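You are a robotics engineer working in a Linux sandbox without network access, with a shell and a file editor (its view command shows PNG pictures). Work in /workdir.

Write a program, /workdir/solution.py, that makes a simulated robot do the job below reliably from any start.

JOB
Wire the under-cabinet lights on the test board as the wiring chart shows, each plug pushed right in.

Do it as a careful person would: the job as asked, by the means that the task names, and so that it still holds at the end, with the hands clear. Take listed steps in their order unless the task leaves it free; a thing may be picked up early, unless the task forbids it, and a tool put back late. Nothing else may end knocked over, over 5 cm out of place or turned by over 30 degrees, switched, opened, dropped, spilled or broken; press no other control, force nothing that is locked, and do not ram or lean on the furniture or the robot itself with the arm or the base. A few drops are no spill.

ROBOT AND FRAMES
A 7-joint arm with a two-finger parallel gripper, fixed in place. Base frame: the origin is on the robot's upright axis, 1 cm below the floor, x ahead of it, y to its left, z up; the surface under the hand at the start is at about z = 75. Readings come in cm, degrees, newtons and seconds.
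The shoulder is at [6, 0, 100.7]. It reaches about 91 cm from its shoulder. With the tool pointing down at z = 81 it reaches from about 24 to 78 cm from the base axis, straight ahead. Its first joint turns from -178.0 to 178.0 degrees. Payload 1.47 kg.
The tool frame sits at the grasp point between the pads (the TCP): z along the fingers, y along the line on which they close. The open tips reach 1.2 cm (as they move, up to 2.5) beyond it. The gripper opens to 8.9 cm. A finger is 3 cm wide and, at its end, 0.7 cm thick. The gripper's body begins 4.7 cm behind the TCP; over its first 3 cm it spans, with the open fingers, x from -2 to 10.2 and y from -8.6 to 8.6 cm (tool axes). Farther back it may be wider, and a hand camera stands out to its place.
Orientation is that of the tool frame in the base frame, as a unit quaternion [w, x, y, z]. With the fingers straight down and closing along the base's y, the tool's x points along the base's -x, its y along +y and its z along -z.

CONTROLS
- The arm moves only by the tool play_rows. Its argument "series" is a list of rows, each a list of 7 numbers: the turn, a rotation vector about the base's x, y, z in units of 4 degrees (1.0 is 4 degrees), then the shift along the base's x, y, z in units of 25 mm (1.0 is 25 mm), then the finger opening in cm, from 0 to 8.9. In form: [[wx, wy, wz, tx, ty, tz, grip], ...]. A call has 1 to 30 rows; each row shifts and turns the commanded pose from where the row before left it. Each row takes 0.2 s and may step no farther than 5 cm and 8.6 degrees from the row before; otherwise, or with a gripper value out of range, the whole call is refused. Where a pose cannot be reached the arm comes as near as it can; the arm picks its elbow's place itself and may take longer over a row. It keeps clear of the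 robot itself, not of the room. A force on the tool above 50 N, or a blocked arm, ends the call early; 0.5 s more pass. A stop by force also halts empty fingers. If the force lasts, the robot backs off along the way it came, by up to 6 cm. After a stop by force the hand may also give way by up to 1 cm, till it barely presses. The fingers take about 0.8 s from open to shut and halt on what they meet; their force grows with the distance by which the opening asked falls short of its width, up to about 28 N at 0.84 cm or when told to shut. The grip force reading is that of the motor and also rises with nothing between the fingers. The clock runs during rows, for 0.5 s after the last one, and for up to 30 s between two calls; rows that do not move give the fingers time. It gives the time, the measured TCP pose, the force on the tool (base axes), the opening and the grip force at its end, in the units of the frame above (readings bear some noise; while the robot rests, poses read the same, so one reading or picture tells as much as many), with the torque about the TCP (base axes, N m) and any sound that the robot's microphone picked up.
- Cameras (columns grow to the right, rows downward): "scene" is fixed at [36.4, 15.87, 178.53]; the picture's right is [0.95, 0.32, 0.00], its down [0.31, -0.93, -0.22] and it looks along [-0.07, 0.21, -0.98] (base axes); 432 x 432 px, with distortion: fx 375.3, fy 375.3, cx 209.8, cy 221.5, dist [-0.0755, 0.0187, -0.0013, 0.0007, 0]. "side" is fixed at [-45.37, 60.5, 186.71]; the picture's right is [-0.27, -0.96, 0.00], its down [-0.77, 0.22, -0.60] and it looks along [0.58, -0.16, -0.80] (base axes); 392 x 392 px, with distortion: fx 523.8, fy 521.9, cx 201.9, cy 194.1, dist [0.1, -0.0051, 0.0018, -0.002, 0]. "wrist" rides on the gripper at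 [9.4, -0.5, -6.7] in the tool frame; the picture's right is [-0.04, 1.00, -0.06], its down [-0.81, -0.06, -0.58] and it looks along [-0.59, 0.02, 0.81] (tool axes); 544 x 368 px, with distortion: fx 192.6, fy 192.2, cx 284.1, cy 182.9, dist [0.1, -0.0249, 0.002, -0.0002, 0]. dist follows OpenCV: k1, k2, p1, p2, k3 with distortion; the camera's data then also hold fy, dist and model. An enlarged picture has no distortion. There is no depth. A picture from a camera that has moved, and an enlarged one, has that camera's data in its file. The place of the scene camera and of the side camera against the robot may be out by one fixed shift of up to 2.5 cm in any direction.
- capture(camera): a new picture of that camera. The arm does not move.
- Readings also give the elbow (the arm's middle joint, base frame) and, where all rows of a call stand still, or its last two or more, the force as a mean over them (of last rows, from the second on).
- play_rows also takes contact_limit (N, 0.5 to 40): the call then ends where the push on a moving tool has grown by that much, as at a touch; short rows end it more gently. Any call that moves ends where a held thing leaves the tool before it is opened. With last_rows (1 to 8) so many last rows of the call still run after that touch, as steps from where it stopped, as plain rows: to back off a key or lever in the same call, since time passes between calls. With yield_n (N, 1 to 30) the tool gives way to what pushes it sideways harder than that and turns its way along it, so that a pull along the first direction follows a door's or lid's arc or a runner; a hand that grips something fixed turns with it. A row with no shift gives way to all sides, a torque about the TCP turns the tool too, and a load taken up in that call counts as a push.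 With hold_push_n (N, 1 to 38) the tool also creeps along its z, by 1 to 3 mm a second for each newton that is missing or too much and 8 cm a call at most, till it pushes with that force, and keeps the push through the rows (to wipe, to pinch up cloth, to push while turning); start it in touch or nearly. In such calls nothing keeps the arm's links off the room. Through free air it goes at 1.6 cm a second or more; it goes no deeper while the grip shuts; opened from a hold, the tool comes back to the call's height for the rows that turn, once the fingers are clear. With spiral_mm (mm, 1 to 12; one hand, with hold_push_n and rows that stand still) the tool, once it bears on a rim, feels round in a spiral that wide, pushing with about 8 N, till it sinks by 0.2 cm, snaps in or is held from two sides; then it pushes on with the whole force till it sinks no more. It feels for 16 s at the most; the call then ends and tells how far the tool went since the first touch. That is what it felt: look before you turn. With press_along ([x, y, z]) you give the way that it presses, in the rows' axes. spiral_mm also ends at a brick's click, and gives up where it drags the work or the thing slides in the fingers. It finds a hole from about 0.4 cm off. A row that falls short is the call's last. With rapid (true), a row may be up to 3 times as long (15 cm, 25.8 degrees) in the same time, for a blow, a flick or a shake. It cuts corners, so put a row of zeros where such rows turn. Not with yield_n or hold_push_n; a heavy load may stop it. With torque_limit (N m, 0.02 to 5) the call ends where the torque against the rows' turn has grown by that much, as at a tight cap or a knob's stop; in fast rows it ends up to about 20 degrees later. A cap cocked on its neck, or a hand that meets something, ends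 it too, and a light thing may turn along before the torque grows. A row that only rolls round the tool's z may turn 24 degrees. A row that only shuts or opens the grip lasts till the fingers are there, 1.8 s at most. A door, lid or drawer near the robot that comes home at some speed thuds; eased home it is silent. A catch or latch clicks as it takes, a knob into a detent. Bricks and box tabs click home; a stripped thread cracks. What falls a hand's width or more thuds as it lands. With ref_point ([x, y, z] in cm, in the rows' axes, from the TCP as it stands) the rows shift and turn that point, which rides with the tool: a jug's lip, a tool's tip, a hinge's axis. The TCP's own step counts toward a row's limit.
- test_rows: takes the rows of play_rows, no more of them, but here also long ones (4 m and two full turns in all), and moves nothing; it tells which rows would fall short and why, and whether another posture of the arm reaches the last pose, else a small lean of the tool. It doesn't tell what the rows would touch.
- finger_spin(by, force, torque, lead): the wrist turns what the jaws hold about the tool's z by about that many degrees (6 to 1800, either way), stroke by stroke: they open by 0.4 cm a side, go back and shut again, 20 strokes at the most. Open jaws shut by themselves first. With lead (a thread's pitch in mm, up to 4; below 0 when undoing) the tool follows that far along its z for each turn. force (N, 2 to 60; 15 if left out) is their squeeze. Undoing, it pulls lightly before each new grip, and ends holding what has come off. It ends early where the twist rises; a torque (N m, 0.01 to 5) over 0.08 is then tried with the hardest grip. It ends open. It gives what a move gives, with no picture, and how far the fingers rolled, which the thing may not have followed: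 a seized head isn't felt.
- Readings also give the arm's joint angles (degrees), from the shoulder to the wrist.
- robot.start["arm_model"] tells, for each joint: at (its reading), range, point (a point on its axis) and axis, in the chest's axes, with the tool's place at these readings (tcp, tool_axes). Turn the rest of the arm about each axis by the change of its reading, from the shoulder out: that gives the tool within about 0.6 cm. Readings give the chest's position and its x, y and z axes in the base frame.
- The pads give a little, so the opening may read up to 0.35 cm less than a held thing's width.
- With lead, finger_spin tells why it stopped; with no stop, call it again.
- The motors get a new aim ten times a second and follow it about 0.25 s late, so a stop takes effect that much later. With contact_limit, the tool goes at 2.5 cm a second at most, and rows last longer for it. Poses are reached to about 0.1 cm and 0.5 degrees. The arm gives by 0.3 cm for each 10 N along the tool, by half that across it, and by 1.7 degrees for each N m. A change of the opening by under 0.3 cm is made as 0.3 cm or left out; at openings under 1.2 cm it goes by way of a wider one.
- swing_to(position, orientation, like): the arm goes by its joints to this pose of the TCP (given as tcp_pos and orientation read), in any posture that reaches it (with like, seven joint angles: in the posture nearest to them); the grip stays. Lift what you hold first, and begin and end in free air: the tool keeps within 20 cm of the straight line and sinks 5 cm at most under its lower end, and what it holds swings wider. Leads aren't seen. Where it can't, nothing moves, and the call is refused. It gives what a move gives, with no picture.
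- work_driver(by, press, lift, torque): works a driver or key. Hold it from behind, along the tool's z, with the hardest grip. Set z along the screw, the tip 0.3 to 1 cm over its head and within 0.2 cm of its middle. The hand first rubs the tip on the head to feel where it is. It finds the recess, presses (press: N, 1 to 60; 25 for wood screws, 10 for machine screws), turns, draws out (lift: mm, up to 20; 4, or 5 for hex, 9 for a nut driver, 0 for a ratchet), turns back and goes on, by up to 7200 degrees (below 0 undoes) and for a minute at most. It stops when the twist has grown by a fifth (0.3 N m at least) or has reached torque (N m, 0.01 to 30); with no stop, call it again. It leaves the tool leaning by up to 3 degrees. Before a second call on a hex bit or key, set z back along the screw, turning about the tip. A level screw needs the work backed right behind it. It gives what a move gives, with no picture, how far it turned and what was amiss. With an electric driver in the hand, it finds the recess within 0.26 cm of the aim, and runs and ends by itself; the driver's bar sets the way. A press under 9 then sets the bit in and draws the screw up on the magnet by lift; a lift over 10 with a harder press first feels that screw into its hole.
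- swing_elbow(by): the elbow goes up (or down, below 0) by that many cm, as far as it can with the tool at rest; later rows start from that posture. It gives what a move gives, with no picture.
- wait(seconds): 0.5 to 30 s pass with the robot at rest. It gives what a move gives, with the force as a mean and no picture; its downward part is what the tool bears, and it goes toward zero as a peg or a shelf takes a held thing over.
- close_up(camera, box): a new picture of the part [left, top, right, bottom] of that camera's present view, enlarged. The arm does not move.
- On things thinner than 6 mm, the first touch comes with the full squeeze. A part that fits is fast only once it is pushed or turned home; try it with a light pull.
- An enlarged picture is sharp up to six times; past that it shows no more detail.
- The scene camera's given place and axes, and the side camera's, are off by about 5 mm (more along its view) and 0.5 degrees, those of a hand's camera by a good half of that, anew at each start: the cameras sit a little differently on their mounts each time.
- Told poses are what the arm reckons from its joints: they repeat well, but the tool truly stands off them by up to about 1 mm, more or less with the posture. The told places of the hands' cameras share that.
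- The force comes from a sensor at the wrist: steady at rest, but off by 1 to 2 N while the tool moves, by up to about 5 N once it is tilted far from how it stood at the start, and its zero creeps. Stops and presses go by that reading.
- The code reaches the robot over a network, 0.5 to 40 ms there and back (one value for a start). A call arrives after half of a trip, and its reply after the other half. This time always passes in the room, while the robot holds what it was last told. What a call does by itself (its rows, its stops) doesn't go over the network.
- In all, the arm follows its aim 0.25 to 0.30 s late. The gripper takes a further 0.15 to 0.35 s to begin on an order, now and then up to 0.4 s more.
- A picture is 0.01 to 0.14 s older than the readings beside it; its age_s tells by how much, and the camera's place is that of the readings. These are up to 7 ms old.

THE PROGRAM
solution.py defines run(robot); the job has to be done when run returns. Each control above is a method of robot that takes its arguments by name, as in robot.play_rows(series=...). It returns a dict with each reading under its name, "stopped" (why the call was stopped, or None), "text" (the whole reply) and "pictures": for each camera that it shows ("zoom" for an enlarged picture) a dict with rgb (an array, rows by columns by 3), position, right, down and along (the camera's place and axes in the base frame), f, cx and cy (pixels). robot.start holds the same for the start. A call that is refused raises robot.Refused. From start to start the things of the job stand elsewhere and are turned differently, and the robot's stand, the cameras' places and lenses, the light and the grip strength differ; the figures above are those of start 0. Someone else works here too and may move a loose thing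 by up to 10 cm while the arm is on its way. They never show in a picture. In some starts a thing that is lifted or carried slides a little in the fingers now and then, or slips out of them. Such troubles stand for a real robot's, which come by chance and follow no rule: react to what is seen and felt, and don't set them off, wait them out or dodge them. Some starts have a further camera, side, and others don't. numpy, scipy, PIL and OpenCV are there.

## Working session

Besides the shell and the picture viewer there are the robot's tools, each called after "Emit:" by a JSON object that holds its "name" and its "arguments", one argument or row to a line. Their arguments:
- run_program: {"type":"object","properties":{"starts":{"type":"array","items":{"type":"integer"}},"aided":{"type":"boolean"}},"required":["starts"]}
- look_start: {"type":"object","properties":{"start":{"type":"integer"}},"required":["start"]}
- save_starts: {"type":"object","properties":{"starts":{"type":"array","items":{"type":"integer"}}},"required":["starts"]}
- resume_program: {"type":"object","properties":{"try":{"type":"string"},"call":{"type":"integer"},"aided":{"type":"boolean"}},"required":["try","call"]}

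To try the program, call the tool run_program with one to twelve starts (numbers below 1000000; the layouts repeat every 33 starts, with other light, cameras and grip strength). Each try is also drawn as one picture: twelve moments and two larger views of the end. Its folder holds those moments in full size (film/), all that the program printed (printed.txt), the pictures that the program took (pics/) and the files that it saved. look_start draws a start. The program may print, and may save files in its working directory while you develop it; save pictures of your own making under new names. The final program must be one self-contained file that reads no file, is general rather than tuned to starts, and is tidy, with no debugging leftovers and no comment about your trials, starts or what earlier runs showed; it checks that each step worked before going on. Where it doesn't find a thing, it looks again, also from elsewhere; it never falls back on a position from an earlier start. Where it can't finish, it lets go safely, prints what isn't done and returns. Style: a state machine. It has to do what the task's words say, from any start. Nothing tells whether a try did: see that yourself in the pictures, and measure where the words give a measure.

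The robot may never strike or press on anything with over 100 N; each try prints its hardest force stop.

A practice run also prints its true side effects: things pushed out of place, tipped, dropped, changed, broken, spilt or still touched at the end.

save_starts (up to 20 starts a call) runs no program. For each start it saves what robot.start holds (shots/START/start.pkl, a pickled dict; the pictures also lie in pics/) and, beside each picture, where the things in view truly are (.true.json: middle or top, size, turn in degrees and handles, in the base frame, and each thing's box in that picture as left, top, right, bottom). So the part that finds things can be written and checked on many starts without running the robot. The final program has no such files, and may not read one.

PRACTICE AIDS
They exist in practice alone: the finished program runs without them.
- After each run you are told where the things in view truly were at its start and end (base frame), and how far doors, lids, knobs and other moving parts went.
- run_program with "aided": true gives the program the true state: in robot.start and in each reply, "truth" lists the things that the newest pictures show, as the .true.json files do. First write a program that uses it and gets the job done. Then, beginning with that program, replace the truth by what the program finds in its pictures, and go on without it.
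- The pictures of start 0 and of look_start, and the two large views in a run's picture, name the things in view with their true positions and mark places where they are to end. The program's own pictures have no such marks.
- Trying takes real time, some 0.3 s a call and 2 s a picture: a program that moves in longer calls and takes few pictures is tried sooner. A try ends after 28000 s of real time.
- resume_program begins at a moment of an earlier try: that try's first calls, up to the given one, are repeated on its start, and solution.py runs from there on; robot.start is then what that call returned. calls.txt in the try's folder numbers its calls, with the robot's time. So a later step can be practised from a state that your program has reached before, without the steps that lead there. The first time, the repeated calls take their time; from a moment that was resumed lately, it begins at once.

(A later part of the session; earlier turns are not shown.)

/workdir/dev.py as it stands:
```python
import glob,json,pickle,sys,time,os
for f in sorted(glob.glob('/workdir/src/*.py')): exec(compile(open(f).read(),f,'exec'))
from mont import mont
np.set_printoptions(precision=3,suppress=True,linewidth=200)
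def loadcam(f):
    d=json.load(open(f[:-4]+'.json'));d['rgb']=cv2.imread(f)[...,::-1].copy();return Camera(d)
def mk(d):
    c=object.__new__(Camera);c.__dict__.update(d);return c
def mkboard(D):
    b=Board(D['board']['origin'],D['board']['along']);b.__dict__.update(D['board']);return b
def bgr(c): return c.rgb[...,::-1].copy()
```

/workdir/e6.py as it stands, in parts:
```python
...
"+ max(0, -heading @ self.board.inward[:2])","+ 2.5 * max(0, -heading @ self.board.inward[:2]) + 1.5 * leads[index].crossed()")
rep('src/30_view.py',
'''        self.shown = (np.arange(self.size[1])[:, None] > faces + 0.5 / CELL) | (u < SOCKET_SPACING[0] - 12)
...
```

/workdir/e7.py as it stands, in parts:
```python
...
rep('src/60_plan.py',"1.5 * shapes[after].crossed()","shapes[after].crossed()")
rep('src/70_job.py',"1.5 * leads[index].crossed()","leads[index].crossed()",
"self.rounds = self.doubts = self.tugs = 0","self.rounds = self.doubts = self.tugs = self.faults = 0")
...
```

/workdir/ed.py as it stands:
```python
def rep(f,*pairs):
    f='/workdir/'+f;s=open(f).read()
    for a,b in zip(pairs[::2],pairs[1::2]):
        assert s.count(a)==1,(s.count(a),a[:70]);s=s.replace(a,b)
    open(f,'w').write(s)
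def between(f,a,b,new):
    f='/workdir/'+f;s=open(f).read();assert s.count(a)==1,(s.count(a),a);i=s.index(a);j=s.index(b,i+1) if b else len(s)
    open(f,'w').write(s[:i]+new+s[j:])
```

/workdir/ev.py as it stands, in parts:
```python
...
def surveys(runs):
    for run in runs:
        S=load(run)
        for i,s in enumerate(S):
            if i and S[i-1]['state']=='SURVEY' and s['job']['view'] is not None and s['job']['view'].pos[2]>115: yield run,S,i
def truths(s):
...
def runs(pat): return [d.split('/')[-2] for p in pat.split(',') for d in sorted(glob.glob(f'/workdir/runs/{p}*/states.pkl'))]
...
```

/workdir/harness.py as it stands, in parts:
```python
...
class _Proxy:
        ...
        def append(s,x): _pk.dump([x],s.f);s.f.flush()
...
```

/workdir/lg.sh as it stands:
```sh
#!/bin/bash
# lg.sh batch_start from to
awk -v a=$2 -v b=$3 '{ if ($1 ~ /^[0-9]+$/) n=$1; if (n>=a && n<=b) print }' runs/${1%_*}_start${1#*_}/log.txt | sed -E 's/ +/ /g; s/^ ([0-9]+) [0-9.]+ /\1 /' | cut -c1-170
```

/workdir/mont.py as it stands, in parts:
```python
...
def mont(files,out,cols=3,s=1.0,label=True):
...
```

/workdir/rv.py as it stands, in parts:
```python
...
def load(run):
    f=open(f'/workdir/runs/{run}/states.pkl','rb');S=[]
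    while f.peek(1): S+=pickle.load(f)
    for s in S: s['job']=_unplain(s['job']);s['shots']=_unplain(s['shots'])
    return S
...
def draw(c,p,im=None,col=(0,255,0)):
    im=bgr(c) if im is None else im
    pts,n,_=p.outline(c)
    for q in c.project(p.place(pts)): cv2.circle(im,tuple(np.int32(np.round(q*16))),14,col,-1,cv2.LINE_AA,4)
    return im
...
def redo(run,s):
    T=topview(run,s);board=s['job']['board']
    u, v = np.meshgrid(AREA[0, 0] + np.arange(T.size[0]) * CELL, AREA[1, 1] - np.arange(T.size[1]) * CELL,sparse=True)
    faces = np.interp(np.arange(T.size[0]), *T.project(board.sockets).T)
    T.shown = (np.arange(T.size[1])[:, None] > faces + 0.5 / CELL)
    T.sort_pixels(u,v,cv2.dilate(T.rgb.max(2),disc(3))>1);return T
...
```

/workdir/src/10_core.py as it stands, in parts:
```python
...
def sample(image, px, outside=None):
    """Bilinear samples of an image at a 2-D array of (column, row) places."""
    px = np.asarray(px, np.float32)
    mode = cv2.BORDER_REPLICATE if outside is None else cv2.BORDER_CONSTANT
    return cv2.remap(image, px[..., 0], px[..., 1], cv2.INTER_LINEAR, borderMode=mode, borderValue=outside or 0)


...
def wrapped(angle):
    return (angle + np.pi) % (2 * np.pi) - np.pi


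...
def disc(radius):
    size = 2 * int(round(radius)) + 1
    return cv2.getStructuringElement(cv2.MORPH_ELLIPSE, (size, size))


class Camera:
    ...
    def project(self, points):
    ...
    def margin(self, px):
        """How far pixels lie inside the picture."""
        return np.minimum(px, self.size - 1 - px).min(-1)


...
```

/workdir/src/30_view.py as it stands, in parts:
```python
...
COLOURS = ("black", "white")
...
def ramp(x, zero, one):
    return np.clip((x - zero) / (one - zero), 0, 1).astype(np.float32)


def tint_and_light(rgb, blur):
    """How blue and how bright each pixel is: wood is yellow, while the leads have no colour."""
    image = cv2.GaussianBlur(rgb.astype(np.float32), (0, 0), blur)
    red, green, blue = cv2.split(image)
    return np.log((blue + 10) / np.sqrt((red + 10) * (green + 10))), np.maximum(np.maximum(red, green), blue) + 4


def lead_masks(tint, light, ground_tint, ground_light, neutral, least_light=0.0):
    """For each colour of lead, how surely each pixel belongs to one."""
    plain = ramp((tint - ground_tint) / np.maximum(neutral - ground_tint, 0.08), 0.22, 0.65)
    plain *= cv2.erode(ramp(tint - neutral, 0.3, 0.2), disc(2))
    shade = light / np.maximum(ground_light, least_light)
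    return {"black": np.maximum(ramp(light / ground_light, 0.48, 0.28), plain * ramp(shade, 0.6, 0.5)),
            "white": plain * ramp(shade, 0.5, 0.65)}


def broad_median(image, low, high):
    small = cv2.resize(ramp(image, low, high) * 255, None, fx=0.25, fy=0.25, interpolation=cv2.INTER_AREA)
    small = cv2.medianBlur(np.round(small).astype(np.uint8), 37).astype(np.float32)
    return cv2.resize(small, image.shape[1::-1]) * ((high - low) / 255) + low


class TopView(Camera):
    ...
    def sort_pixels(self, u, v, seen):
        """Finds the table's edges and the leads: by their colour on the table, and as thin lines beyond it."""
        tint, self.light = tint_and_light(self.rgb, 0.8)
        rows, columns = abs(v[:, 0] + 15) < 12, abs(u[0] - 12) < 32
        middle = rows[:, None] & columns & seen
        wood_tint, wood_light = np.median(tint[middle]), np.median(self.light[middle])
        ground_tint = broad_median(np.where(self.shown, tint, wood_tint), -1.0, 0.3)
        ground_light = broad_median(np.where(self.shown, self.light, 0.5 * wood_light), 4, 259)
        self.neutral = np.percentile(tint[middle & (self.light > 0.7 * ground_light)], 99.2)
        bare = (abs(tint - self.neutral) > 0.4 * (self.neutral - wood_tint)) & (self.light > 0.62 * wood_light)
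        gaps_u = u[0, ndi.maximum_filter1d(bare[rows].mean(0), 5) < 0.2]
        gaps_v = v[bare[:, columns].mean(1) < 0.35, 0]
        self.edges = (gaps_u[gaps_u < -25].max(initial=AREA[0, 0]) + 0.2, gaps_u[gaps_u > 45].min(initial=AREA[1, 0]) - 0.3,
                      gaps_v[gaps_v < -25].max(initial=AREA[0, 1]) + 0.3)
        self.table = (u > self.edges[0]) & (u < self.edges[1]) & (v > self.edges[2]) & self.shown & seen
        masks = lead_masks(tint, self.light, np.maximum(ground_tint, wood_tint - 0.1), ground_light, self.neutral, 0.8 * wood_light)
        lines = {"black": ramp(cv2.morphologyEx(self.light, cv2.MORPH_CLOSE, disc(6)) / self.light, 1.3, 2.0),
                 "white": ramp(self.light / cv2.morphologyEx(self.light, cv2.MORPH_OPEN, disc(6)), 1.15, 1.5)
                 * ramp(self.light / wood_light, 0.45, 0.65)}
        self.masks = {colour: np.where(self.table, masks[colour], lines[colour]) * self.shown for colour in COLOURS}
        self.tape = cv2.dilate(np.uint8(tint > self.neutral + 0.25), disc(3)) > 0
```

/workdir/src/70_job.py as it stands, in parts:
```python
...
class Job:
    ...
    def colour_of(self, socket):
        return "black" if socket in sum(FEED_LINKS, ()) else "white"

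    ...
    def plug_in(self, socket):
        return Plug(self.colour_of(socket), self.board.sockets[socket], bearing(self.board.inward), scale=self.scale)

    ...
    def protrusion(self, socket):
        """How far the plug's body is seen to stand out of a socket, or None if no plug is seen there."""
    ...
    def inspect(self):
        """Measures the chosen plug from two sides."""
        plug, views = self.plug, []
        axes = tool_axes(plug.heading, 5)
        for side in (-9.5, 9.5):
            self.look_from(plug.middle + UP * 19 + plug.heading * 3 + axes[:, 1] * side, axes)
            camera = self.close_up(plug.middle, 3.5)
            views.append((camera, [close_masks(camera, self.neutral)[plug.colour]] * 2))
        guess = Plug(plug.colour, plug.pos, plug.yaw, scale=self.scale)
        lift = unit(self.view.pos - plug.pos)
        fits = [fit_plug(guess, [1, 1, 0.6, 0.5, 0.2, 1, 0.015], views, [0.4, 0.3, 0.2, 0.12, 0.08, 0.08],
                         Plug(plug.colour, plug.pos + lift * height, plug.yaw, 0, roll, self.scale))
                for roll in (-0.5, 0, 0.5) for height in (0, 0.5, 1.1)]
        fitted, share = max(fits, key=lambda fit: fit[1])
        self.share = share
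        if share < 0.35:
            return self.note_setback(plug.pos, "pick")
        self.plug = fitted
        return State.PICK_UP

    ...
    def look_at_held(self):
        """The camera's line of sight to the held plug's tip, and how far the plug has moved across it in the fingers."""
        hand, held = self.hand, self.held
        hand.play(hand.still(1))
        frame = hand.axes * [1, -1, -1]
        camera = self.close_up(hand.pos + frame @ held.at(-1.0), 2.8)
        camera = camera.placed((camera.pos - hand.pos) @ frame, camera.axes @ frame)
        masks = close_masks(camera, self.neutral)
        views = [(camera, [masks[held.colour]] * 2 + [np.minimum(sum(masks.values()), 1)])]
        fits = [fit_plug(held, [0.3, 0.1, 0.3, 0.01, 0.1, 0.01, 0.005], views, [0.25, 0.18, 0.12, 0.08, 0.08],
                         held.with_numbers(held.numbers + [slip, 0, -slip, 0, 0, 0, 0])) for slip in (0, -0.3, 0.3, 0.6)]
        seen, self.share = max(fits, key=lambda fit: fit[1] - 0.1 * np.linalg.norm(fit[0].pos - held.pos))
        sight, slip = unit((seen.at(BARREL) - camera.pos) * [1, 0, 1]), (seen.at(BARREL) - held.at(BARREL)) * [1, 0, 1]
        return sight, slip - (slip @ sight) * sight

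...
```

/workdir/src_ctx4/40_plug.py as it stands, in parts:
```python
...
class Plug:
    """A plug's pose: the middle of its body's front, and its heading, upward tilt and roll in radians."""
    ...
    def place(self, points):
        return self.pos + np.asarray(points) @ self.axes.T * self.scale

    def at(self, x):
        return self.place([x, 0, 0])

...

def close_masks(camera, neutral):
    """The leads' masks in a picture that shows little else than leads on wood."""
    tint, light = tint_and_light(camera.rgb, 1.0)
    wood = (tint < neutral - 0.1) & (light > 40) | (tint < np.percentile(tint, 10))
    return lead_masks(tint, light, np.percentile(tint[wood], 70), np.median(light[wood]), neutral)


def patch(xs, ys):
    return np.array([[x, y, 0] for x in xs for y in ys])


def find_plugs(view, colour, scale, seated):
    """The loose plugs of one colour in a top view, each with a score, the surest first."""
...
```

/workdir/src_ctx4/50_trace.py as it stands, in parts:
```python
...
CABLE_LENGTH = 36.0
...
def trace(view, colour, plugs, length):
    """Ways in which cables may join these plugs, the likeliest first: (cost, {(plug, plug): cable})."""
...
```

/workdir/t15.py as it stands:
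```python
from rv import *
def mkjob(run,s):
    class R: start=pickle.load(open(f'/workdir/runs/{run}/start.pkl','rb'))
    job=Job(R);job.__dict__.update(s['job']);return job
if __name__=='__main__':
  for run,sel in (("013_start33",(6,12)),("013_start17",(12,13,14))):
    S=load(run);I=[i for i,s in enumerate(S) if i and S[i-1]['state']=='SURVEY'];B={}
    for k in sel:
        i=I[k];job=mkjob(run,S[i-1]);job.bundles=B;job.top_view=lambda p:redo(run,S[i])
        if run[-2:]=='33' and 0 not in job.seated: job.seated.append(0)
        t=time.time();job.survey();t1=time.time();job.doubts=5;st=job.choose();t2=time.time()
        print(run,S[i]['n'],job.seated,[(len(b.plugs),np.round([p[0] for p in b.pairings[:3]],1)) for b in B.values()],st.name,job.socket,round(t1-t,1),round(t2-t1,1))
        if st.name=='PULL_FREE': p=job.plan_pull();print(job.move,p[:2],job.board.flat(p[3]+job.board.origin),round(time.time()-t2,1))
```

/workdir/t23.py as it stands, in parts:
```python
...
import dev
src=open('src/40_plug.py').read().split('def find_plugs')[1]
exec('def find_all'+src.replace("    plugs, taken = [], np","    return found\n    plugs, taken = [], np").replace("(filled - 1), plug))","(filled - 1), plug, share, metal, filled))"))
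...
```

View /workdir/v/a.png

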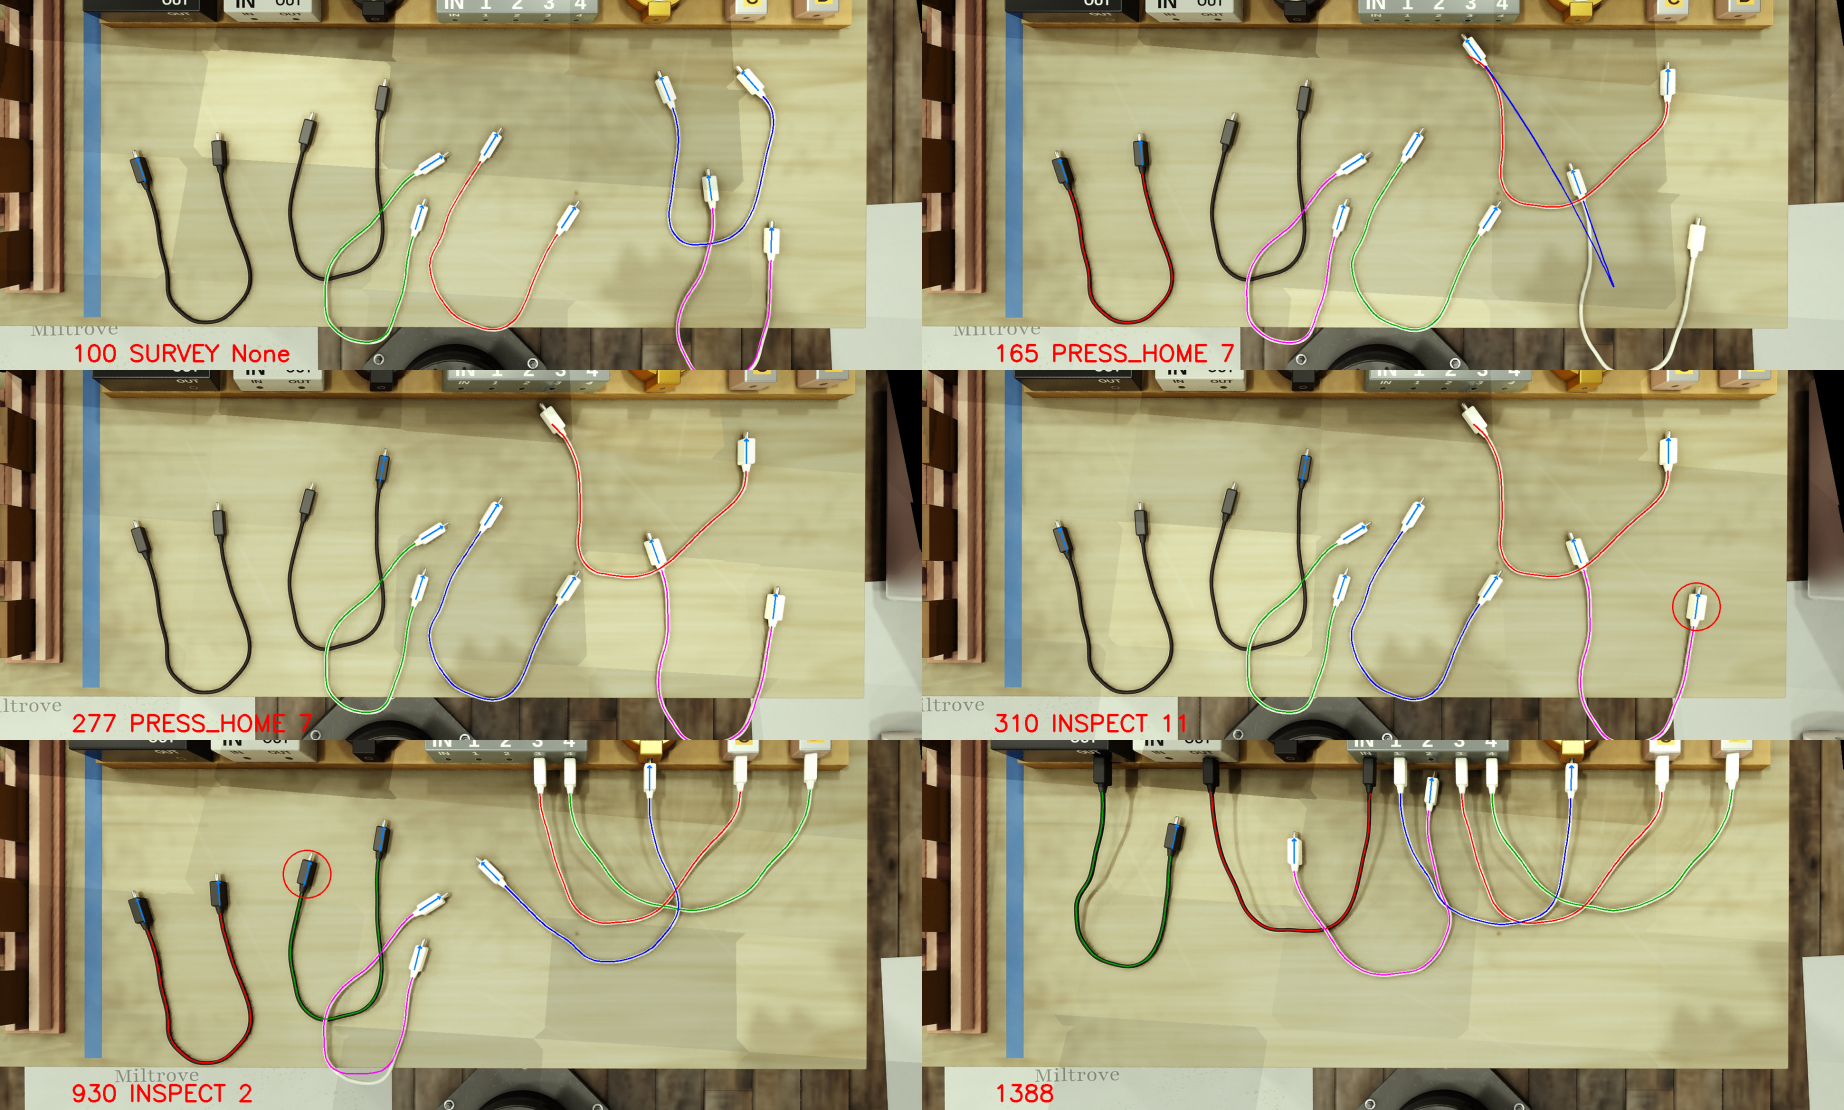

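```bash
cd /workdir && cat ev.py; cat > t30.py <<'E'
from rv import *
run='023_start69';S=load(run);I=[i for i,s in enumerate(S) if i and S[i-1]['state']=='SURVEY']
T=redo(run,S[I[0]]);P=S[I[26]]['job']['bundles']['black'].plugs
tint,light=tint_and_light(T.rgb,0.8);ims=[]
print(T.neutral,np.median(tint[T.table]),np.median(light[T.table]))
for p in P:
    x,y=np.int32(T.project(p.middle));print(T.rgb[y,x],tint[y,x],light[y,x],T.rgb[y,x+30],tint[y,x+30],T.masks['black'][y,x],T.masks['white'][y,x])
    sl=np.s_[y-60:y+70,x-50:x+50];ims.append(np.vstack([T.rgb[sl][...,::-1],np.uint8(np.dstack([T.masks['white'][sl],T.masks['black'][sl],T.masks['black'][sl]])*255)]))
mont(ims,'v/a.png',4,2.5)
E
python3 t30.py; grep -n "INSERT socket 9" runs/023_start69/log.txt; ./lg.sh 023_69 845 895 | grep -v "^ *=.*cpu" | head -40
```

```text
from t15 import *
def surveys(runs):
    for run in runs:
        S=load(run)
        for i,s in enumerate(S):
            if i and S[i-1]['state']=='SURVEY' and s['job']['view'] is not None and s['job']['view'].pos[2]>115: yield run,S,i
def truths(s):
    P={}
    for T in s['truth']:
        for t in T:
            if 'plug' in t['name']: P[tuple(t['centre'])]=t
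    out=[]
    for t in P.values():
        if all(np.linalg.norm(np.subtract(t['centre'],o['centre']))>0.3 for o in out): out.append(t)
    return out
def runs(pat): return [d.split('/')[-2] for p in pat.split(',') for d in sorted(glob.glob(f'/workdir/runs/{p}*/states.pkl'))]
if __name__=='__main__':
    ims=[];seen=[];n=0
    for run,S,i in surveys(runs(sys.argv[1])):
        s=S[i];j=s['job'];b=j['board']
        for t in truths(s):
            c=np.array(t['centre']);B=j['bundles'][t['name'][:5]]
            if np.linalg.norm(b.sockets-b.inward*1.2-c,axis=1).min()<1: continue
            n+=1
            p=min(B.plugs,key=lambda p:np.linalg.norm((p.at(-1.215)-c)[:2]),default=None)
            if p is None: continue
            d=np.linalg.norm((p.at(-1.215)-c)[:2]);a=abs(np.degrees(wrapped(p.yaw-np.radians(t['yaw']+90))))
            if (d>0.8 or a>20) and not any(r==run and np.linalg.norm(q-c)<0.5 for r,q in seen):
                seen.append((run,c));T=topview(run,s);im=bgr(T)
                for q in B.plugs: cv2.arrowedLine(im,*map(tuple,np.int32(T.project([q.at(-2.5),q.at(0)]))),(255,128,0),1)
                x,y=np.int32(T.project(c));im=cv2.resize(cv2.getRectSubPix(im,(150,150),(int(x),int(y))),None,fx=1.6,fy=1.6)
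                cv2.putText(im,f"{run[:4]}{run[9:]} {s['n']} {d:.1f} {a:.0f}",(2,14),0,0.5,(0,0,255),1);ims.append(im)
    print(n,len(ims));mont(ims[:21],'v/b.png',7,1)
-0.014105301 -0.27071747 196.70248
[114 115 101] -0.12918481 107.907455 [185 175 124] -0.34665903 0.5560066 0.14406073
[113 114  98] -0.12914288 119.01427 [198 190 141] -0.29954708 0.042691898 0.44256768
[131 132 118] -0.10480711 135.54303 [208 205 152] -0.28537193 0.017199406 0.59009147
[121 122 106] -0.12478964 126.60632 [167 160 116] -0.32479388 0.0 0.83138907
431:863 INSERT socket 9 t 699.3
850 CHOOSE socket 8 t 667.9
850 INSPECT socket 9 t 667.9
851 [ 8.63 -18.87 12.1 ] F [ 0.1 -0.2 1. ] g 2.24 0.1
853 [ 24.7 -29.16 12.17] F [ 0.3 -0.4 0.3] g 2.24 0.1
 = [ 20.4 -18.92] 0.44 [-32.73 -1.24 -3.49] share 0.59
854 PICK_UP socket 9 t 679.1
855 [ 19.45 -20.32 9.31] F [-0.1 -0.1 0.3] g 1.73 0.1
856 [ 19.47 -20.41 7.32] F [-0.3 -0.4 0.5] g 1.73 0.0
857 [ 19.45 -20.42 4.04] F [-0.1 -0.1 0.4] g 1.73 0.0
858 [ 19.43 -20.4 3.85] F [0.1 0.1 0.3] g 1.73 0.1
859 [ 19.44 -20.4 2.64] F [ 0.1 -0.1 0.3] g 1.73 0.1
860 [ 19.43 -20.39 2.64] F [-0.1 -0.3 0.5] g 1.11 27.9
 = [ 1.75 -0. -2.21] -1.3740355476566652
860 CARRY socket 9 t 688.3
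861 [ 19.51 -20.38 6.97] F [-0. -0.5 0.5] g 1.11 28.5
862 [26.1 -7.41 6.9 ] F [0.3 0. 0.1] g 1.11 28.2
863 [27.9 -4.02 6.95] F [0. 0. 0.4] g 1.11 28.0
FAULT slide [-0.3, 0, 0.3, 12]
863 INSERT socket 9 t 699.3
864 [27.91 -4.04 6.97] F [-0.1 -0.1 0.1] g 1.11 27.9
866 [27.99 -2.98 5.43] F [-0.2 -0.6 0.1] g 1.11 28.1
867 [28.02 -2.63 5.4 ] F [ 0.4 -0.2 0.2] g 1.11 28.0
868 [28.05 -2.35 5.53] F [ 1. -0.4 1.7] g 1.11 27.8
869 [28.1 -2.13 5.55] F [ 0.4 -3.2 3.5] g 1.11 27.9
870 [28.09 -2.07 5.56] F [-0.2 -9.4 5.6] g 1.11 27.3
871 [28.09 -2.04 5.56] F [ -1.3 -16.4 6.3] g 1.11 27.4
872 [28. -3.05 5.31] F [-0.2 -0.2 0.1] g 1.11 27.6
873 [28.07 -2.67 5.88] F [-0.1 -0.3 0. ] g 1.11 27.7
874 [28.03 -2.34 5.85] F [ 0. -0.1 0.3] g 1.11 28.1
875 [28.04 -2.27 5.74] F [ 0.1 -3.3 -0.4] g 1.11 27.9
876 [28.06 -2.09 5.67] F [-0.4 -8. -0.8] g 1.11 28.6
877 [28.06 -2.07 5.67] F [ -0.8 -14.1 1.4] g 1.11 27.1
878 [28.08 -1.99 5.68] F [ -2.6 -23.6 4.7] g 1.11 28.2
879 [28.08 -1.95 5.69] F [ -3. -27. 4.5] g 1.11 27.8
880 [28.07 -1.94 5.69] F [ -2.8 -27. 4.7] g 1.11 28.2 out of reach, approached as far as the arm can: row 1 (row 1: the arm is stretched; short by 0.5 cm and 0.0 de [ 27.
881 [28.06 -2.04 5.56] F [ 2.9 -3.8 -5.7] g 1.11 28.1
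882 [28.06 -2.05 5.55] F [ 0.5 -2.2 -0.1] g 1.11 27.6 stopped in row 1: the force on the tool changed by as much as was asked; the commanded pose now lies on the ro
 = [ 0.24 0. -0.17] 0.53
882 LAY_DOWN socket 9 t 717.9
883 [28.06 -2.05 5.56] F [ 0.4 -1.5 -0.3] g 1.11 27.3 stopped in row 2: the force on the tool changed by as much as was asked; the commanded pose now lies on the ro
```

View /workdir/v/a.png

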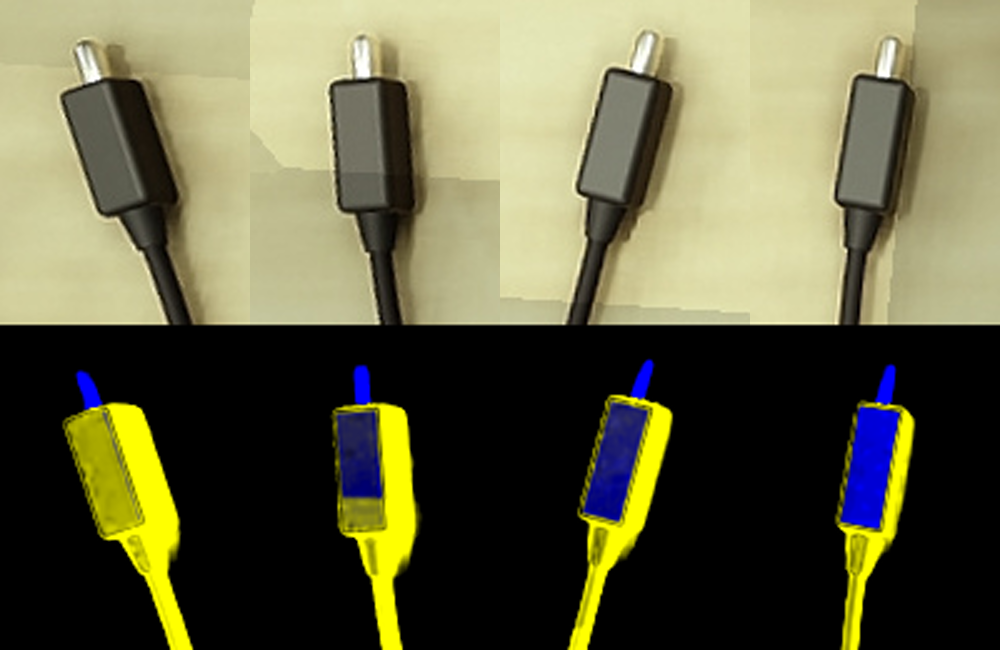

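```bash
cd /workdir && cat > t31.py <<'E'
from ev import *
for run in runs('015,020,021,022,023'):
    R={'black':[],'white':[]}
    for k,(_,S,i) in enumerate(surveys([run])):
        if k%3: continue
        s=S[i];T=redo(run,s);wl=np.median(T.light[T.table])
        g=np.maximum(broad_median(np.where(T.shown,T.light,0.5*wl),4,259),0.8*wl);sh=T.light/g
        for t in truths(s):
            p=Plug('',np.array(t['centre']),np.radians(t['yaw']+90))
            top=sample(sh,T.project(p.place(patch(np.linspace(-0.7,0.7,7),(-0.15,0,0.15))+[0,0,0.55]))[None])
            if T.margin(T.project(p.pos))>20: R[t['name'][:5]].append(np.median(top))
    print(run,int(wl),'black',np.percentile(R['black'],[50,90,100]).round(2),'white',np.percentile(R['white'],[0,3,10,50]).round(2))
E
python3 t31.py
```

```text
015_start11 169 black [0.43 0.51 0.54] white [1.36 1.37 1.37 1.56]
015_start12 201 black [0.53 0.58 0.6 ] white [0.02 0.02 0.09 1.51]
015_start13 207 black [0.41 0.43 0.48] white [1.13 1.15 1.17 1.38]
015_start14 243 black [0.31 0.4  0.42] white [1.   1.01 1.02 1.22]
015_start15 239 black [0.32 0.41 0.43] white [1.08 1.09 1.1  1.15]
015_start16 238 black [0.34 0.4  0.43] white [0.99 1.01 1.09 1.21]
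015_start17 226 black [0.37 0.42 0.51] white [1.11 1.17 1.2  1.4 ]
020_start12 205 black [0.48 0.53 0.54] white [1.2  1.22 1.27 1.57]
020_start14 232 black [0.31 0.41 0.42] white [1.02 1.02 1.03 1.17]
020_start16 240 black [0.34 0.42 0.43] white [1.   1.   1.01 1.22]
020_start17 230 black [0.4  0.42 0.47] white [1.16 1.17 1.24 1.39]
020_start18 244 black [0.3  0.35 0.38] white [1.   1.   1.   1.15]
020_start19 254 black [0.39 0.46 0.49] white [1.   1.   1.04 1.18]
020_start20 249 black [0.36 0.46 0.48] white [1.   1.   1.   1.23]
021_start54 217 black [0.42 0.5  0.5 ] white [1.13 1.14 1.17 1.38]
021_start55 207 black [0.38 0.47 0.47] white [1.18 1.18 1.2  1.4 ]
021_start56 257 black [0.39 0.45 0.46] white [1.   1.   1.   1.25]
021_start57 231 black [0.42 0.5  0.53] white [1.06 1.1  1.14 1.34]
021_start58 244 black [0.41 0.5  0.52] white [1.05 1.07 1.08 1.23]
021_start59 207 black [0.43 0.45 0.49] white [1.07 1.1  1.12 1.28]
021_start60 183 black [0.37 0.49 0.54] white [1.3  1.3  1.32 1.47]
022_start165 257 black [0.43 0.51 0.52] white [1.   1.   1.02 1.21]
022_start61 256 black [0.36 0.41 0.49] white [1.   1.   1.   1.25]
022_start62 247 black [0.39 0.45 0.48] white [1.02 1.04 1.06 1.22]
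022_start63 239 black [0.42 0.47 0.49] white [1.04 1.06 1.09 1.35]
022_start64 206 black [0.4  0.49 0.51] white [1.15 1.16 1.19 1.41]
022_start65 224 black [0.34 0.36 0.44] white [1.03 1.03 1.05 1.26]
022_start67 213 black [0.37 0.45 0.45] white [1.04 1.05 1.11 1.26]
023_start68 255 black [0.38 0.46 0.5 ] white [1.   1.   1.02 1.25]
023_start69 191 black [0.51 0.59 0.66] white [1.19 1.22 1.24 1.34]
023_start70 216 black [0.38 0.45 0.49] white [1.09 1.11 1.19 1.33]
023_start71 238 black [0.33 0.41 0.46] white [1.   1.04 1.05 1.26]
```

```bash
cd /workdir && f(){ awk -v a=$2 -v n=$3 'NR>=a && NR<a+n' runs/023_start$1/log.txt | sed -E 's/ +/ /g; s/^ ([0-9]+) [0-9.]+ /\1 /; s/: the force on the tool.*//' | cut -c1-125; echo; }; f 69 453 8;  f 68 732 58; f 71 266 42
```

```text
884 [28.04 -2.06 5.56] F [-0. -1.8 1.5] g 1.11 27.2 stopped in row 2
885 [28.03 -2.07 5.55] F [ 0.2 -1.1 0.4] g 1.11 27.9 stopped in row 2
886 [28.03 -2.07 5.55] F [ 0.1 -1. 0.4] g 1.11 28.2
887 [28.03 -2.07 5.55] F [ 0.2 -0.2 0.3] g 1.73 0.0
887 WITHDRAW socket 9 t 723.0
888 [26.64 -6.98 24.63] F [0.1 0.2 0.1] g 1.73 0.1
888 SURVEY socket 9 t 731.5
889 [ 9.55 -22.45 46.08] F [ 0. -0.1 0.3] g 2.24 0.0

FAULT slide [0, 0, -0.25, -12]
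1102 INSERT socket 1 t 1134.8
1103 [-11.66 -3.63 6.91] F [-0.3 0.1 -0.7] g 1.12 27.6
1105 [-11.68 -3.69 4.98] F [-0.5 0.3 -0.5] g 1.12 28.1
1106 [-11.71 -3.4 4.98] F [-0.3 0.9 -0.3] g 1.12 27.6
1107 [-11.72 -3.1 4.99] F [-0.2 0.5 -0.5] g 1.12 28.1
1108 [-11.77 -2.91 4.96] F [-0. -2.8 0.3] g 1.12 28.2
1109 [-11.86 -2.92 4.83] F [ 0.3 -8. 1. ] g 1.12 27.9
1110 [-11.77 -2.66 4.47] F [-1.2 -5.6 -3.8] g 1.12 27.6
1111 [-11.78 -2.65 4.48] F [ 1.7 -12.7 -0.9] g 1.12 28.3
1112 [-11.79 -2.64 4.5 ] F [ 4.5 -19.9 3.2] g 1.12 28.4
1113 [-11.79 -2.59 4.53] F [ 4.8 -24.8 4.1] g 1.12 27.7
1114 [-11.8 -2.52 4.53] F [ 5.2 -29.1 5.4] g 1.17 27.7
1115 [-11.81 -2.38 4.47] F [ 5.6 -31.6 4.4] g 1.12 27.9
1116 [-11.81 -2.21 4.44] F [ 4.7 -32.2 3.4] g 1.12 28.1
1117 [-11.8 -1.96 4.37] F [ 3.9 -32.7 2.3] g 1.12 27.8
1118 [-11.81 -1.76 4.36] F [ 2.9 -33.3 1.8] g 1.12 27.5
1119 [-11.82 -1.75 4.37] F [ 5.3 -40.7 3.9] g 1.12 27.7
1120 [-11.82 -1.87 4.25] F [-0.9 -1.4 -1.8] g 1.12 27.9
1121 [-11.99 -1.87 4.39] F [-1.4 -2.9 -0.8] g 1.72 0.0
 = [-0.03 0. 0.02] 0.22
1121 WITHDRAW socket 1 t 1153.5
1122 [-11.93 -1.89 5.09] F [ 1.4 -6.8 4.2] g 1.76 0.4 stopped in row 2
1123 [-11.89 -7.43 8.52] F [-0.6 0.2 -0.8] g 1.72 0.2
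1124 [-11.86 -7.43 8.55] F [-0.5 0.2 -0.8] g 7.0 0.1
1125 [-12.03 -7.51 8.99] F [-0.6 0.3 0. ] g 7.0 0.2
1126 [-11.87 -15.56 22.83] F [-0.5 0. 0. ] g 7.0 0.1
1127 [-11.88 -15.57 24.96] F [-0.5 0. 0.2] g 7.0 0.0
1127 SURVEY socket 1 t 1169.6
1128 [ 9.73 -22.97 46.33] F [-0.4 0.2 0. ] g 2.16 0.1
1129 [ 9.67 -22.97 46.3 ] F [-0.4 0.5 -0.2] g 2.16 0.1
1130 [ 9.71 -22.98 46.32] F [-0.2 0.5 0.2] g 2.16 0.0
 = [5, 10, 7, 8, 6, 3, 11, 9, 4, 2, 1] [2.79 2.78 2.76 2.73 2.92 2.85 2.78 2.82 2.85 2.85] [(4, 2, array([ 0.5, 21.5, 52.8]))
1150 CHOOSE socket 1 t 1174.3
1150 PRESS_HOME socket 1 t 1174.3
1151 [-11.58 -2.26 9.29] F [-0.6 -0. -0.6] g 2.16 0.0
1152 [-11.72 -2.43 7.15] F [-0.6 0.2 -0.5] g 2.16 0.1
1153 [-11.64 -2.34 5.96] F [-0.5 0.2 -0.4] g 2.16 0.0
1154 [-11.64 -2.35 5.74] F [-0.1 -0. -0.3] g 2.16 0.0
1155 [-11.67 -2.33 4.49] F [-0.3 0.3 -0.3] g 2.16 0.0
1156 [-11.77 -2.31 4.51] F [-2.7 0.6 0.2] g 1.12 28.4
1157 [-11.76 -2.3 4.52] F [-1.9 -3.6 1.4] g 1.12 28.2
1158 [-11.77 -2.21 4.51] F [ 0.3 -8.8 3.6] g 1.12 27.7
1159 [-11.76 -2.08 4.53] F [ 2. -13.5 5.4] g 1.12 27.9
1160 [-11.76 -1.86 4.53] F [ 0.4 -13.6 3.9] g 1.12 27.5
1161 [-11.78 -1.69 4.56] F [ 2. -17.8 5.4] g 1.12 27.8 heard: snap
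1162 [-11.79 -1.72 4.53] F [-1.7 0.2 -0.2] g 1.12 27.9
1163 [-11.78 -1.77 4.65] F [-0.2 0.5 -0.3] g 1.72 0.0
1163 WITHDRAW socket 1 t 1197.3
1164 [-10.78 -3.63 24.44] F [-0.6 0.2 -0.3] g 1.72 0.0
1164 SURVEY socket 1 t 1205.9
1165 [ 9.73 -23.02 46.32] F [-0.5 0.3 0.1] g 2.24 0.1
 = [5, 10, 7, 8, 6, 3, 11, 9, 4, 2, 1] [2.88 2.79 2.78 2.76 2.73 2.92 2.85 2.78 2.82 2.85 2.85] [(4, 2, array([ 0.5, 19.9, 51
1185 CHOOSE socket 1 t 1208.4
 = (1, 1) [-17.29 -8.2 ] hind 0.0 0.0 cpu 0.0
1185 INSPECT socket 0 t 1208.4
1186 [-26.07 -16.28 12.36] F [-0.4 0.3 0.1] g 2.24 0.0
1188 [ -7.19 -13.57 12.35] F [-0.5 0. -0.1] g 2.24 0.0

FAULT slide [-0.3, 0, 0.3, 12]
376 INSERT socket 5 t 460.7
377 [11.06 -3.96 6.91] F [ 0.7 -0.2 0.7] g 1.12 27.9
379 [11.07 -2.98 5.26] F [ 0.3 -0.5 0.8] g 1.12 28.2
380 [11.07 -2.69 5.28] F [-0. -0.5 0.7] g 1.12 28.1
381 [11.11 -2.3 5.45] F [ 1. -0.3 2.3] g 1.12 28.1
382 [11.1 -2.12 5.42] F [-0.2 -3.4 4. ] g 1.12 28.4
383 [11.1 -2.05 5.44] F [-0.1 -8.4 5. ] g 1.12 28.0
384 [11.1 -2.01 5.45] F [ -0.4 -15.1 7.8] g 1.12 27.7
385 [11.1 -1.98 5.46] F [ -0.4 -19.1 7.7] g 1.12 28.1
386 [11.14 -1.92 5.46] F [ -0.5 -26.2 9.8] g 1.12 28.0
387 [11.14 -1.89 5.47] F [ -0.5 -30.8 10.9] g 1.12 28.0
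388 [11.14 -1.86 5.48] F [ -0.8 -34.5 9.6] g 1.12 27.5
389 [11.13 -1.69 5.4 ] F [ -0.8 -37.6 8.9] g 1.12 27.3
390 [11.12 -1.77 5.31] F [-1.5 -2. -1. ] g 1.12 27.9
391 [11.13 -1.7 5.42] F [ 0.3 -0.8 0.7] g 1.72 0.1
 = [ 0.25 -0. -0.19] 0.52
391 WITHDRAW socket 5 t 475.6
392 [11.16 -1.73 24.79] F [ 0.3 -0.8 0.5] g 1.72 0.0
392 SURVEY socket 5 t 483.9
393 [ 10.07 -23. 46.13] F [ 0.1 -0.3 0.9] g 2.2 0.0
 = [2, 4, 7, 10, 5] [3.34 2.72 2.73 2.74] [(4, 2, array([ 0. , 50.6, 52.7])), (8, 4, array([ 0. , 43.7, 49.9]))] cpu 5.6 294 
408 CHOOSE socket 5 t 486.3
408 PRESS_HOME socket 5 t 486.3
409 [11.02 -2.58 9.43] F [ 0.2 -0.6 0.6] g 1.92 0.2
410 [11.11 -2.62 7.31] F [ 0.4 -0.6 0.7] g 1.92 0.0
411 [11.11 -2.57 5.98] F [ 0.3 -0.8 0.6] g 1.92 0.0
412 [11.1 -2.57 5.8 ] F [ 0.3 -0.4 0.8] g 1.92 0.1
413 [11.06 -2.62 4.46] F [ 0.3 -0.5 0.7] g 1.92 0.0
414 [11.11 -2.63 4.43] F [ 1.6 -1.4 1.1] g 1.12 27.6
415 [11.1 -2.63 4.45] F [ 1.6 -7.3 2.2] g 1.08 28.2
416 [11.11 -2.62 4.46] F [ 0.7 -14.6 5.4] g 1.08 27.9
417 [11.13 -2.57 4.46] F [ 1. -21. 8.] g 1.08 28.0
418 [11.11 -2.46 4.48] F [ 0.2 -26.2 9.6] g 1.08 27.6
419 [11.11 -2.26 4.41] F [ 0.2 -26.6 7.2] g 1.08 28.0
420 [11.13 -2.18 4.41] F [ 0.9 -31.6 6.9] g 1.08 27.6
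421 [11.13 -2.07 4.39] F [ 1. -32.6 6.1] g 1.08 27.8 heard: snap
422 [11.13 -2.1 4.31] F [1.4 0.4 0.8] g 1.08 27.8
423 [11.13 -2.1 4.41] F [ 0.2 -0.7 0.9] g 1.68 0.1
423 WITHDRAW socket 5 t 512.3
424 [11.12 -2.1 24.53] F [ 0.4 -0.5 1. ] g 1.68 0.0
424 SURVEY socket 5 t 521.8
```

```bash
cd /workdir && cat > t32.py <<'E'
# re-run plug finding + tracing on recorded surveys, against the truth
from ev import *
step=int(sys.argv[2]);tot=np.zeros(4,int);E=[];M=[];ims=[]
for run in runs(sys.argv[1]):
    out=[]
    for k,(_,S,i) in enumerate(surveys([run])):
        if k%step: continue
        s=S[i];T=redo(run,s);job=mkjob(run,s);job.view=T;b=job.board;tr=truths(s)
        for c in COLOURS:
            tt=[t for t in tr if t['name'][:5]==c]
            d=[np.linalg.norm(b.sockets-b.inward*1.2-t['centre'],axis=1) for t in tt]
            so=sorted({int(x.argmin()) for x in d if x.min()<1}|({x for x in job.seated if job.colour_of(x)==c} if run[:3]!='023' else set()));seated=[job.plug_in(x) for x in so]
            F=find_plugs(T,c,job.scale,seated);n=(4 if c=='black' else 8)-len(so);P=[p for _,p in F[:n]]
            if n>0 and len(F)>=n: M.append((F[n-1][0],F[n][0] if len(F)>n else 0))
            for x in so:
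                pr=job.protrusion(x)
                if pr is None or pr>3.15: out.append(f"{s['n']}:seat{x}={pr and round(pr,1)}");tot[3]+=1
            for t,x in zip(tt,d):
                if x.min()<1: continue
                e=[(np.linalg.norm((p.at(-1.215)-t['centre'])[:2]),abs(np.degrees(wrapped(p.yaw-np.radians(t['yaw']+90))))) for p in P];e=min(e,default=(9,0));tot[0]+=1
                if e[0]>0.8 or 20<e[1]<160: out.append(f"{s['n']}:{c[0]}{e[0]:.1f}/{e[1]:.0f}");tot[1]+=1
                else: E.append(e[0])
            if n>0:
                pr=trace(T,c,seated+P,CABLE_LENGTH)
                if len(pr)>1 and pr[1][0]-pr[0][0]<6: tot[2]+=1
    if out: print(run,*out)
M=np.array(M);print('plugs, wrong, doubtful traces, seats',tot,'err',np.percentile(E,[50,95,99]),'weakest',np.percentile(M[:,0],[0,2,10,50]),'false',np.percentile(M[:,1],[90,98,100]))
E
python3 t32.py 020,021,022,023 3 > /tmp/before.txt 2>&1 &
sleep 8; cat > e8.py <<'E'
from ed import *
between('src/30_view.py','def lead_masks','def broad_median','''def plainness(tint, ground_tint, neutral):
    """How surely each pixel shows something without colour."""
    plain = ramp((tint - ground_tint) / np.maximum(neutral - ground_tint, 0.08), 0.22, 0.65)
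    return plain * cv2.erode(ramp(tint - neutral, 0.3, 0.2), disc(2))


def lead_masks(plain, light, ground_light, divide):
    """For each colour of lead, how surely each pixel belongs to one; `divide` is the light between black and white."""
    return {"black": np.maximum(ramp(light / ground_light, 0.48, 0.28), plain * ramp(light / divide, 1.09, 0.91)),
            "white": plain * ramp(light / divide, 0.91, 1.18)}


''')
rep('src/30_view.py','''        masks = lead_masks(tint, self.light, np.maximum(ground_tint, wood_tint - 0.1), ground_light, self.neutral, 0.8 * wood_light)
''','''        plain, level = plainness(tint, np.maximum(ground_tint, wood_tint - 0.1), self.neutral), np.maximum(ground_light, 0.8 * wood_light)
        bright, dark = (cv2.blur(np.float32(kind & (plain > 0.7)), (41, 41)) for kind in (self.light > 0.9 * level, self.light < 0.8 * level))
        sheen = ramp(dark / (bright + 0.02), 1.5, 3.0)
        masks = lead_masks(plain, self.light, ground_light, level * (sheen * GREY_LIMITS["black"] + (1 - sheen) * GREY_LIMITS["white"]))
''','''AREA =''','''# Against the wood: how light a black plug gets with a sheen on it, and how dark a white one gets in the shade.
GREY_LIMITS = {"black": 0.85, "white": 0.55}
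AREA =''')
rep('src/40_plug.py','def close_masks(camera, neutral):','def close_masks(camera, neutral, colour):',
'''than leads on wood."""''','''than leads on wood; grey counts as the given colour."""''',
'''    return lead_masks(tint, light, np.percentile(tint[wood], 70), np.median(light[wood]), neutral)
''','''    plain, ground_light = plainness(tint, np.percentile(tint[wood], 70), neutral), np.median(light[wood])
    return lead_masks(plain, light, ground_light, GREY_LIMITS[colour] * ground_light)
''')
rep('src/70_job.py','close_masks(camera, self.neutral)[plug.colour]','close_masks(camera, self.neutral, plug.colour)[plug.colour]',
'masks = close_masks(camera, self.neutral)\n','masks = close_masks(camera, self.neutral, held.colour)\n')
E
python3 e8.py; python3 t32.py 020,021,022,023 3 > /tmp/after.txt 2>&1; wait; cat /tmp/before.txt; echo; cat /tmp/after.txt
```

```text
020_start12 479:seat0=3.2
022_start62 704:w0.3/158
023_start68 523:seat6=3.3 869:seat2=3.2
023_start69 100:b8.3/14 100:b17.9/33 100:b26.3/28 198:b8.3/14 198:b17.8/33 198:b26.2/28 277:b26.3/28 277:b17.9/14 277:b8.5/5 377:b8.4/5 470:b9.4/18 470:b17.9/13 570:b8.4/5 648:b8.6/4 752:b9.5/19 752:b18.0/14 850:b8.5/5 978:b18.9/11 978:seat9=3.2 1046:b18.8/10 1046:seat9=3.3 1149:b14.3/4 1149:seat9=3.2 1249:seat9=3.2 1367:seat9=3.2
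023_start71 195:b0.9/7 319:b0.8/4 530:b0.8/4 617:b1.5/2 726:b1.0/1
plugs, wrong, doubtful traces, seats [825  26  76   8] err [0.146 0.333 0.545] weakest [0.397 0.468 0.687 0.899] false [0.    0.378 0.57 ]

022_start62 704:w0.3/158
023_start68 523:seat6=3.3 869:seat2=3.2
023_start69 100:b8.3/14 648:b8.6/4 978:seat9=3.2 1046:seat9=3.3 1149:seat9=3.2 1249:seat9=3.2 1367:seat9=3.2
023_start71 195:b0.9/7 530:b0.8/4 617:b1.5/2 726:b1.0/1
plugs, wrong, doubtful traces, seats [825   7  76   7] err [0.145 0.325 0.533] weakest [0.308 0.409 0.671 0.892] false [0.    0.375 0.57 ]
```

```bash
cd /workdir && cat > t33.py <<'E'
from ev import *
ims=[];seen=[]
for run in runs(sys.argv[1]):
    for k,(_,S,i) in enumerate(surveys([run])):
        if k%int(sys.argv[2]): continue
        s=S[i];T=redo(run,s);job=mkjob(run,s);b=job.board;tr=truths(s)
        for c in COLOURS:
            tt=[t for t in tr if t['name'][:5]==c]
            d=[np.linalg.norm(b.sockets-b.inward*1.2-t['centre'],axis=1) for t in tt]
            so=sorted({int(x.argmin()) for x in d if x.min()<1});F=find_plugs(T,c,job.scale,[job.plug_in(x) for x in so])
            for t,x in zip(tt,d):
                if x.min()<1: continue
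                e,sc,p=min([(np.linalg.norm((p.at(-1.215)-t['centre'])[:2]),sc,p) for sc,p in F],default=(9,0,None))
                if (e>0.6 or sc<0.52) and sum(r==run and np.linalg.norm(q-np.array(t['centre']))<0.5 for r,q in seen)<1:
                    seen.append((run,t['centre']));x,y=np.int32(T.project(t['centre']));im=draw(T,p) if p else bgr(T)
                    m=np.uint8(np.dstack([T.masks['white'],T.masks['black'],T.masks['black']])*255)
                    im=cv2.resize(np.vstack([cv2.getRectSubPix(q,(130,130),(int(x),int(y))) for q in (im,m)]),None,fx=1.7,fy=1.7)
                    cv2.putText(im,f"{run[9:]} {s['n']} e{e:.1f} s{sc:.2f}",(2,14),0,0.5,(0,0,255),1);ims.append(im)
print(len(ims));mont(ims[:16],'v/a.png',8,1)
E
python3 t33.py 020,021,022,023 3
```

```text
7
```

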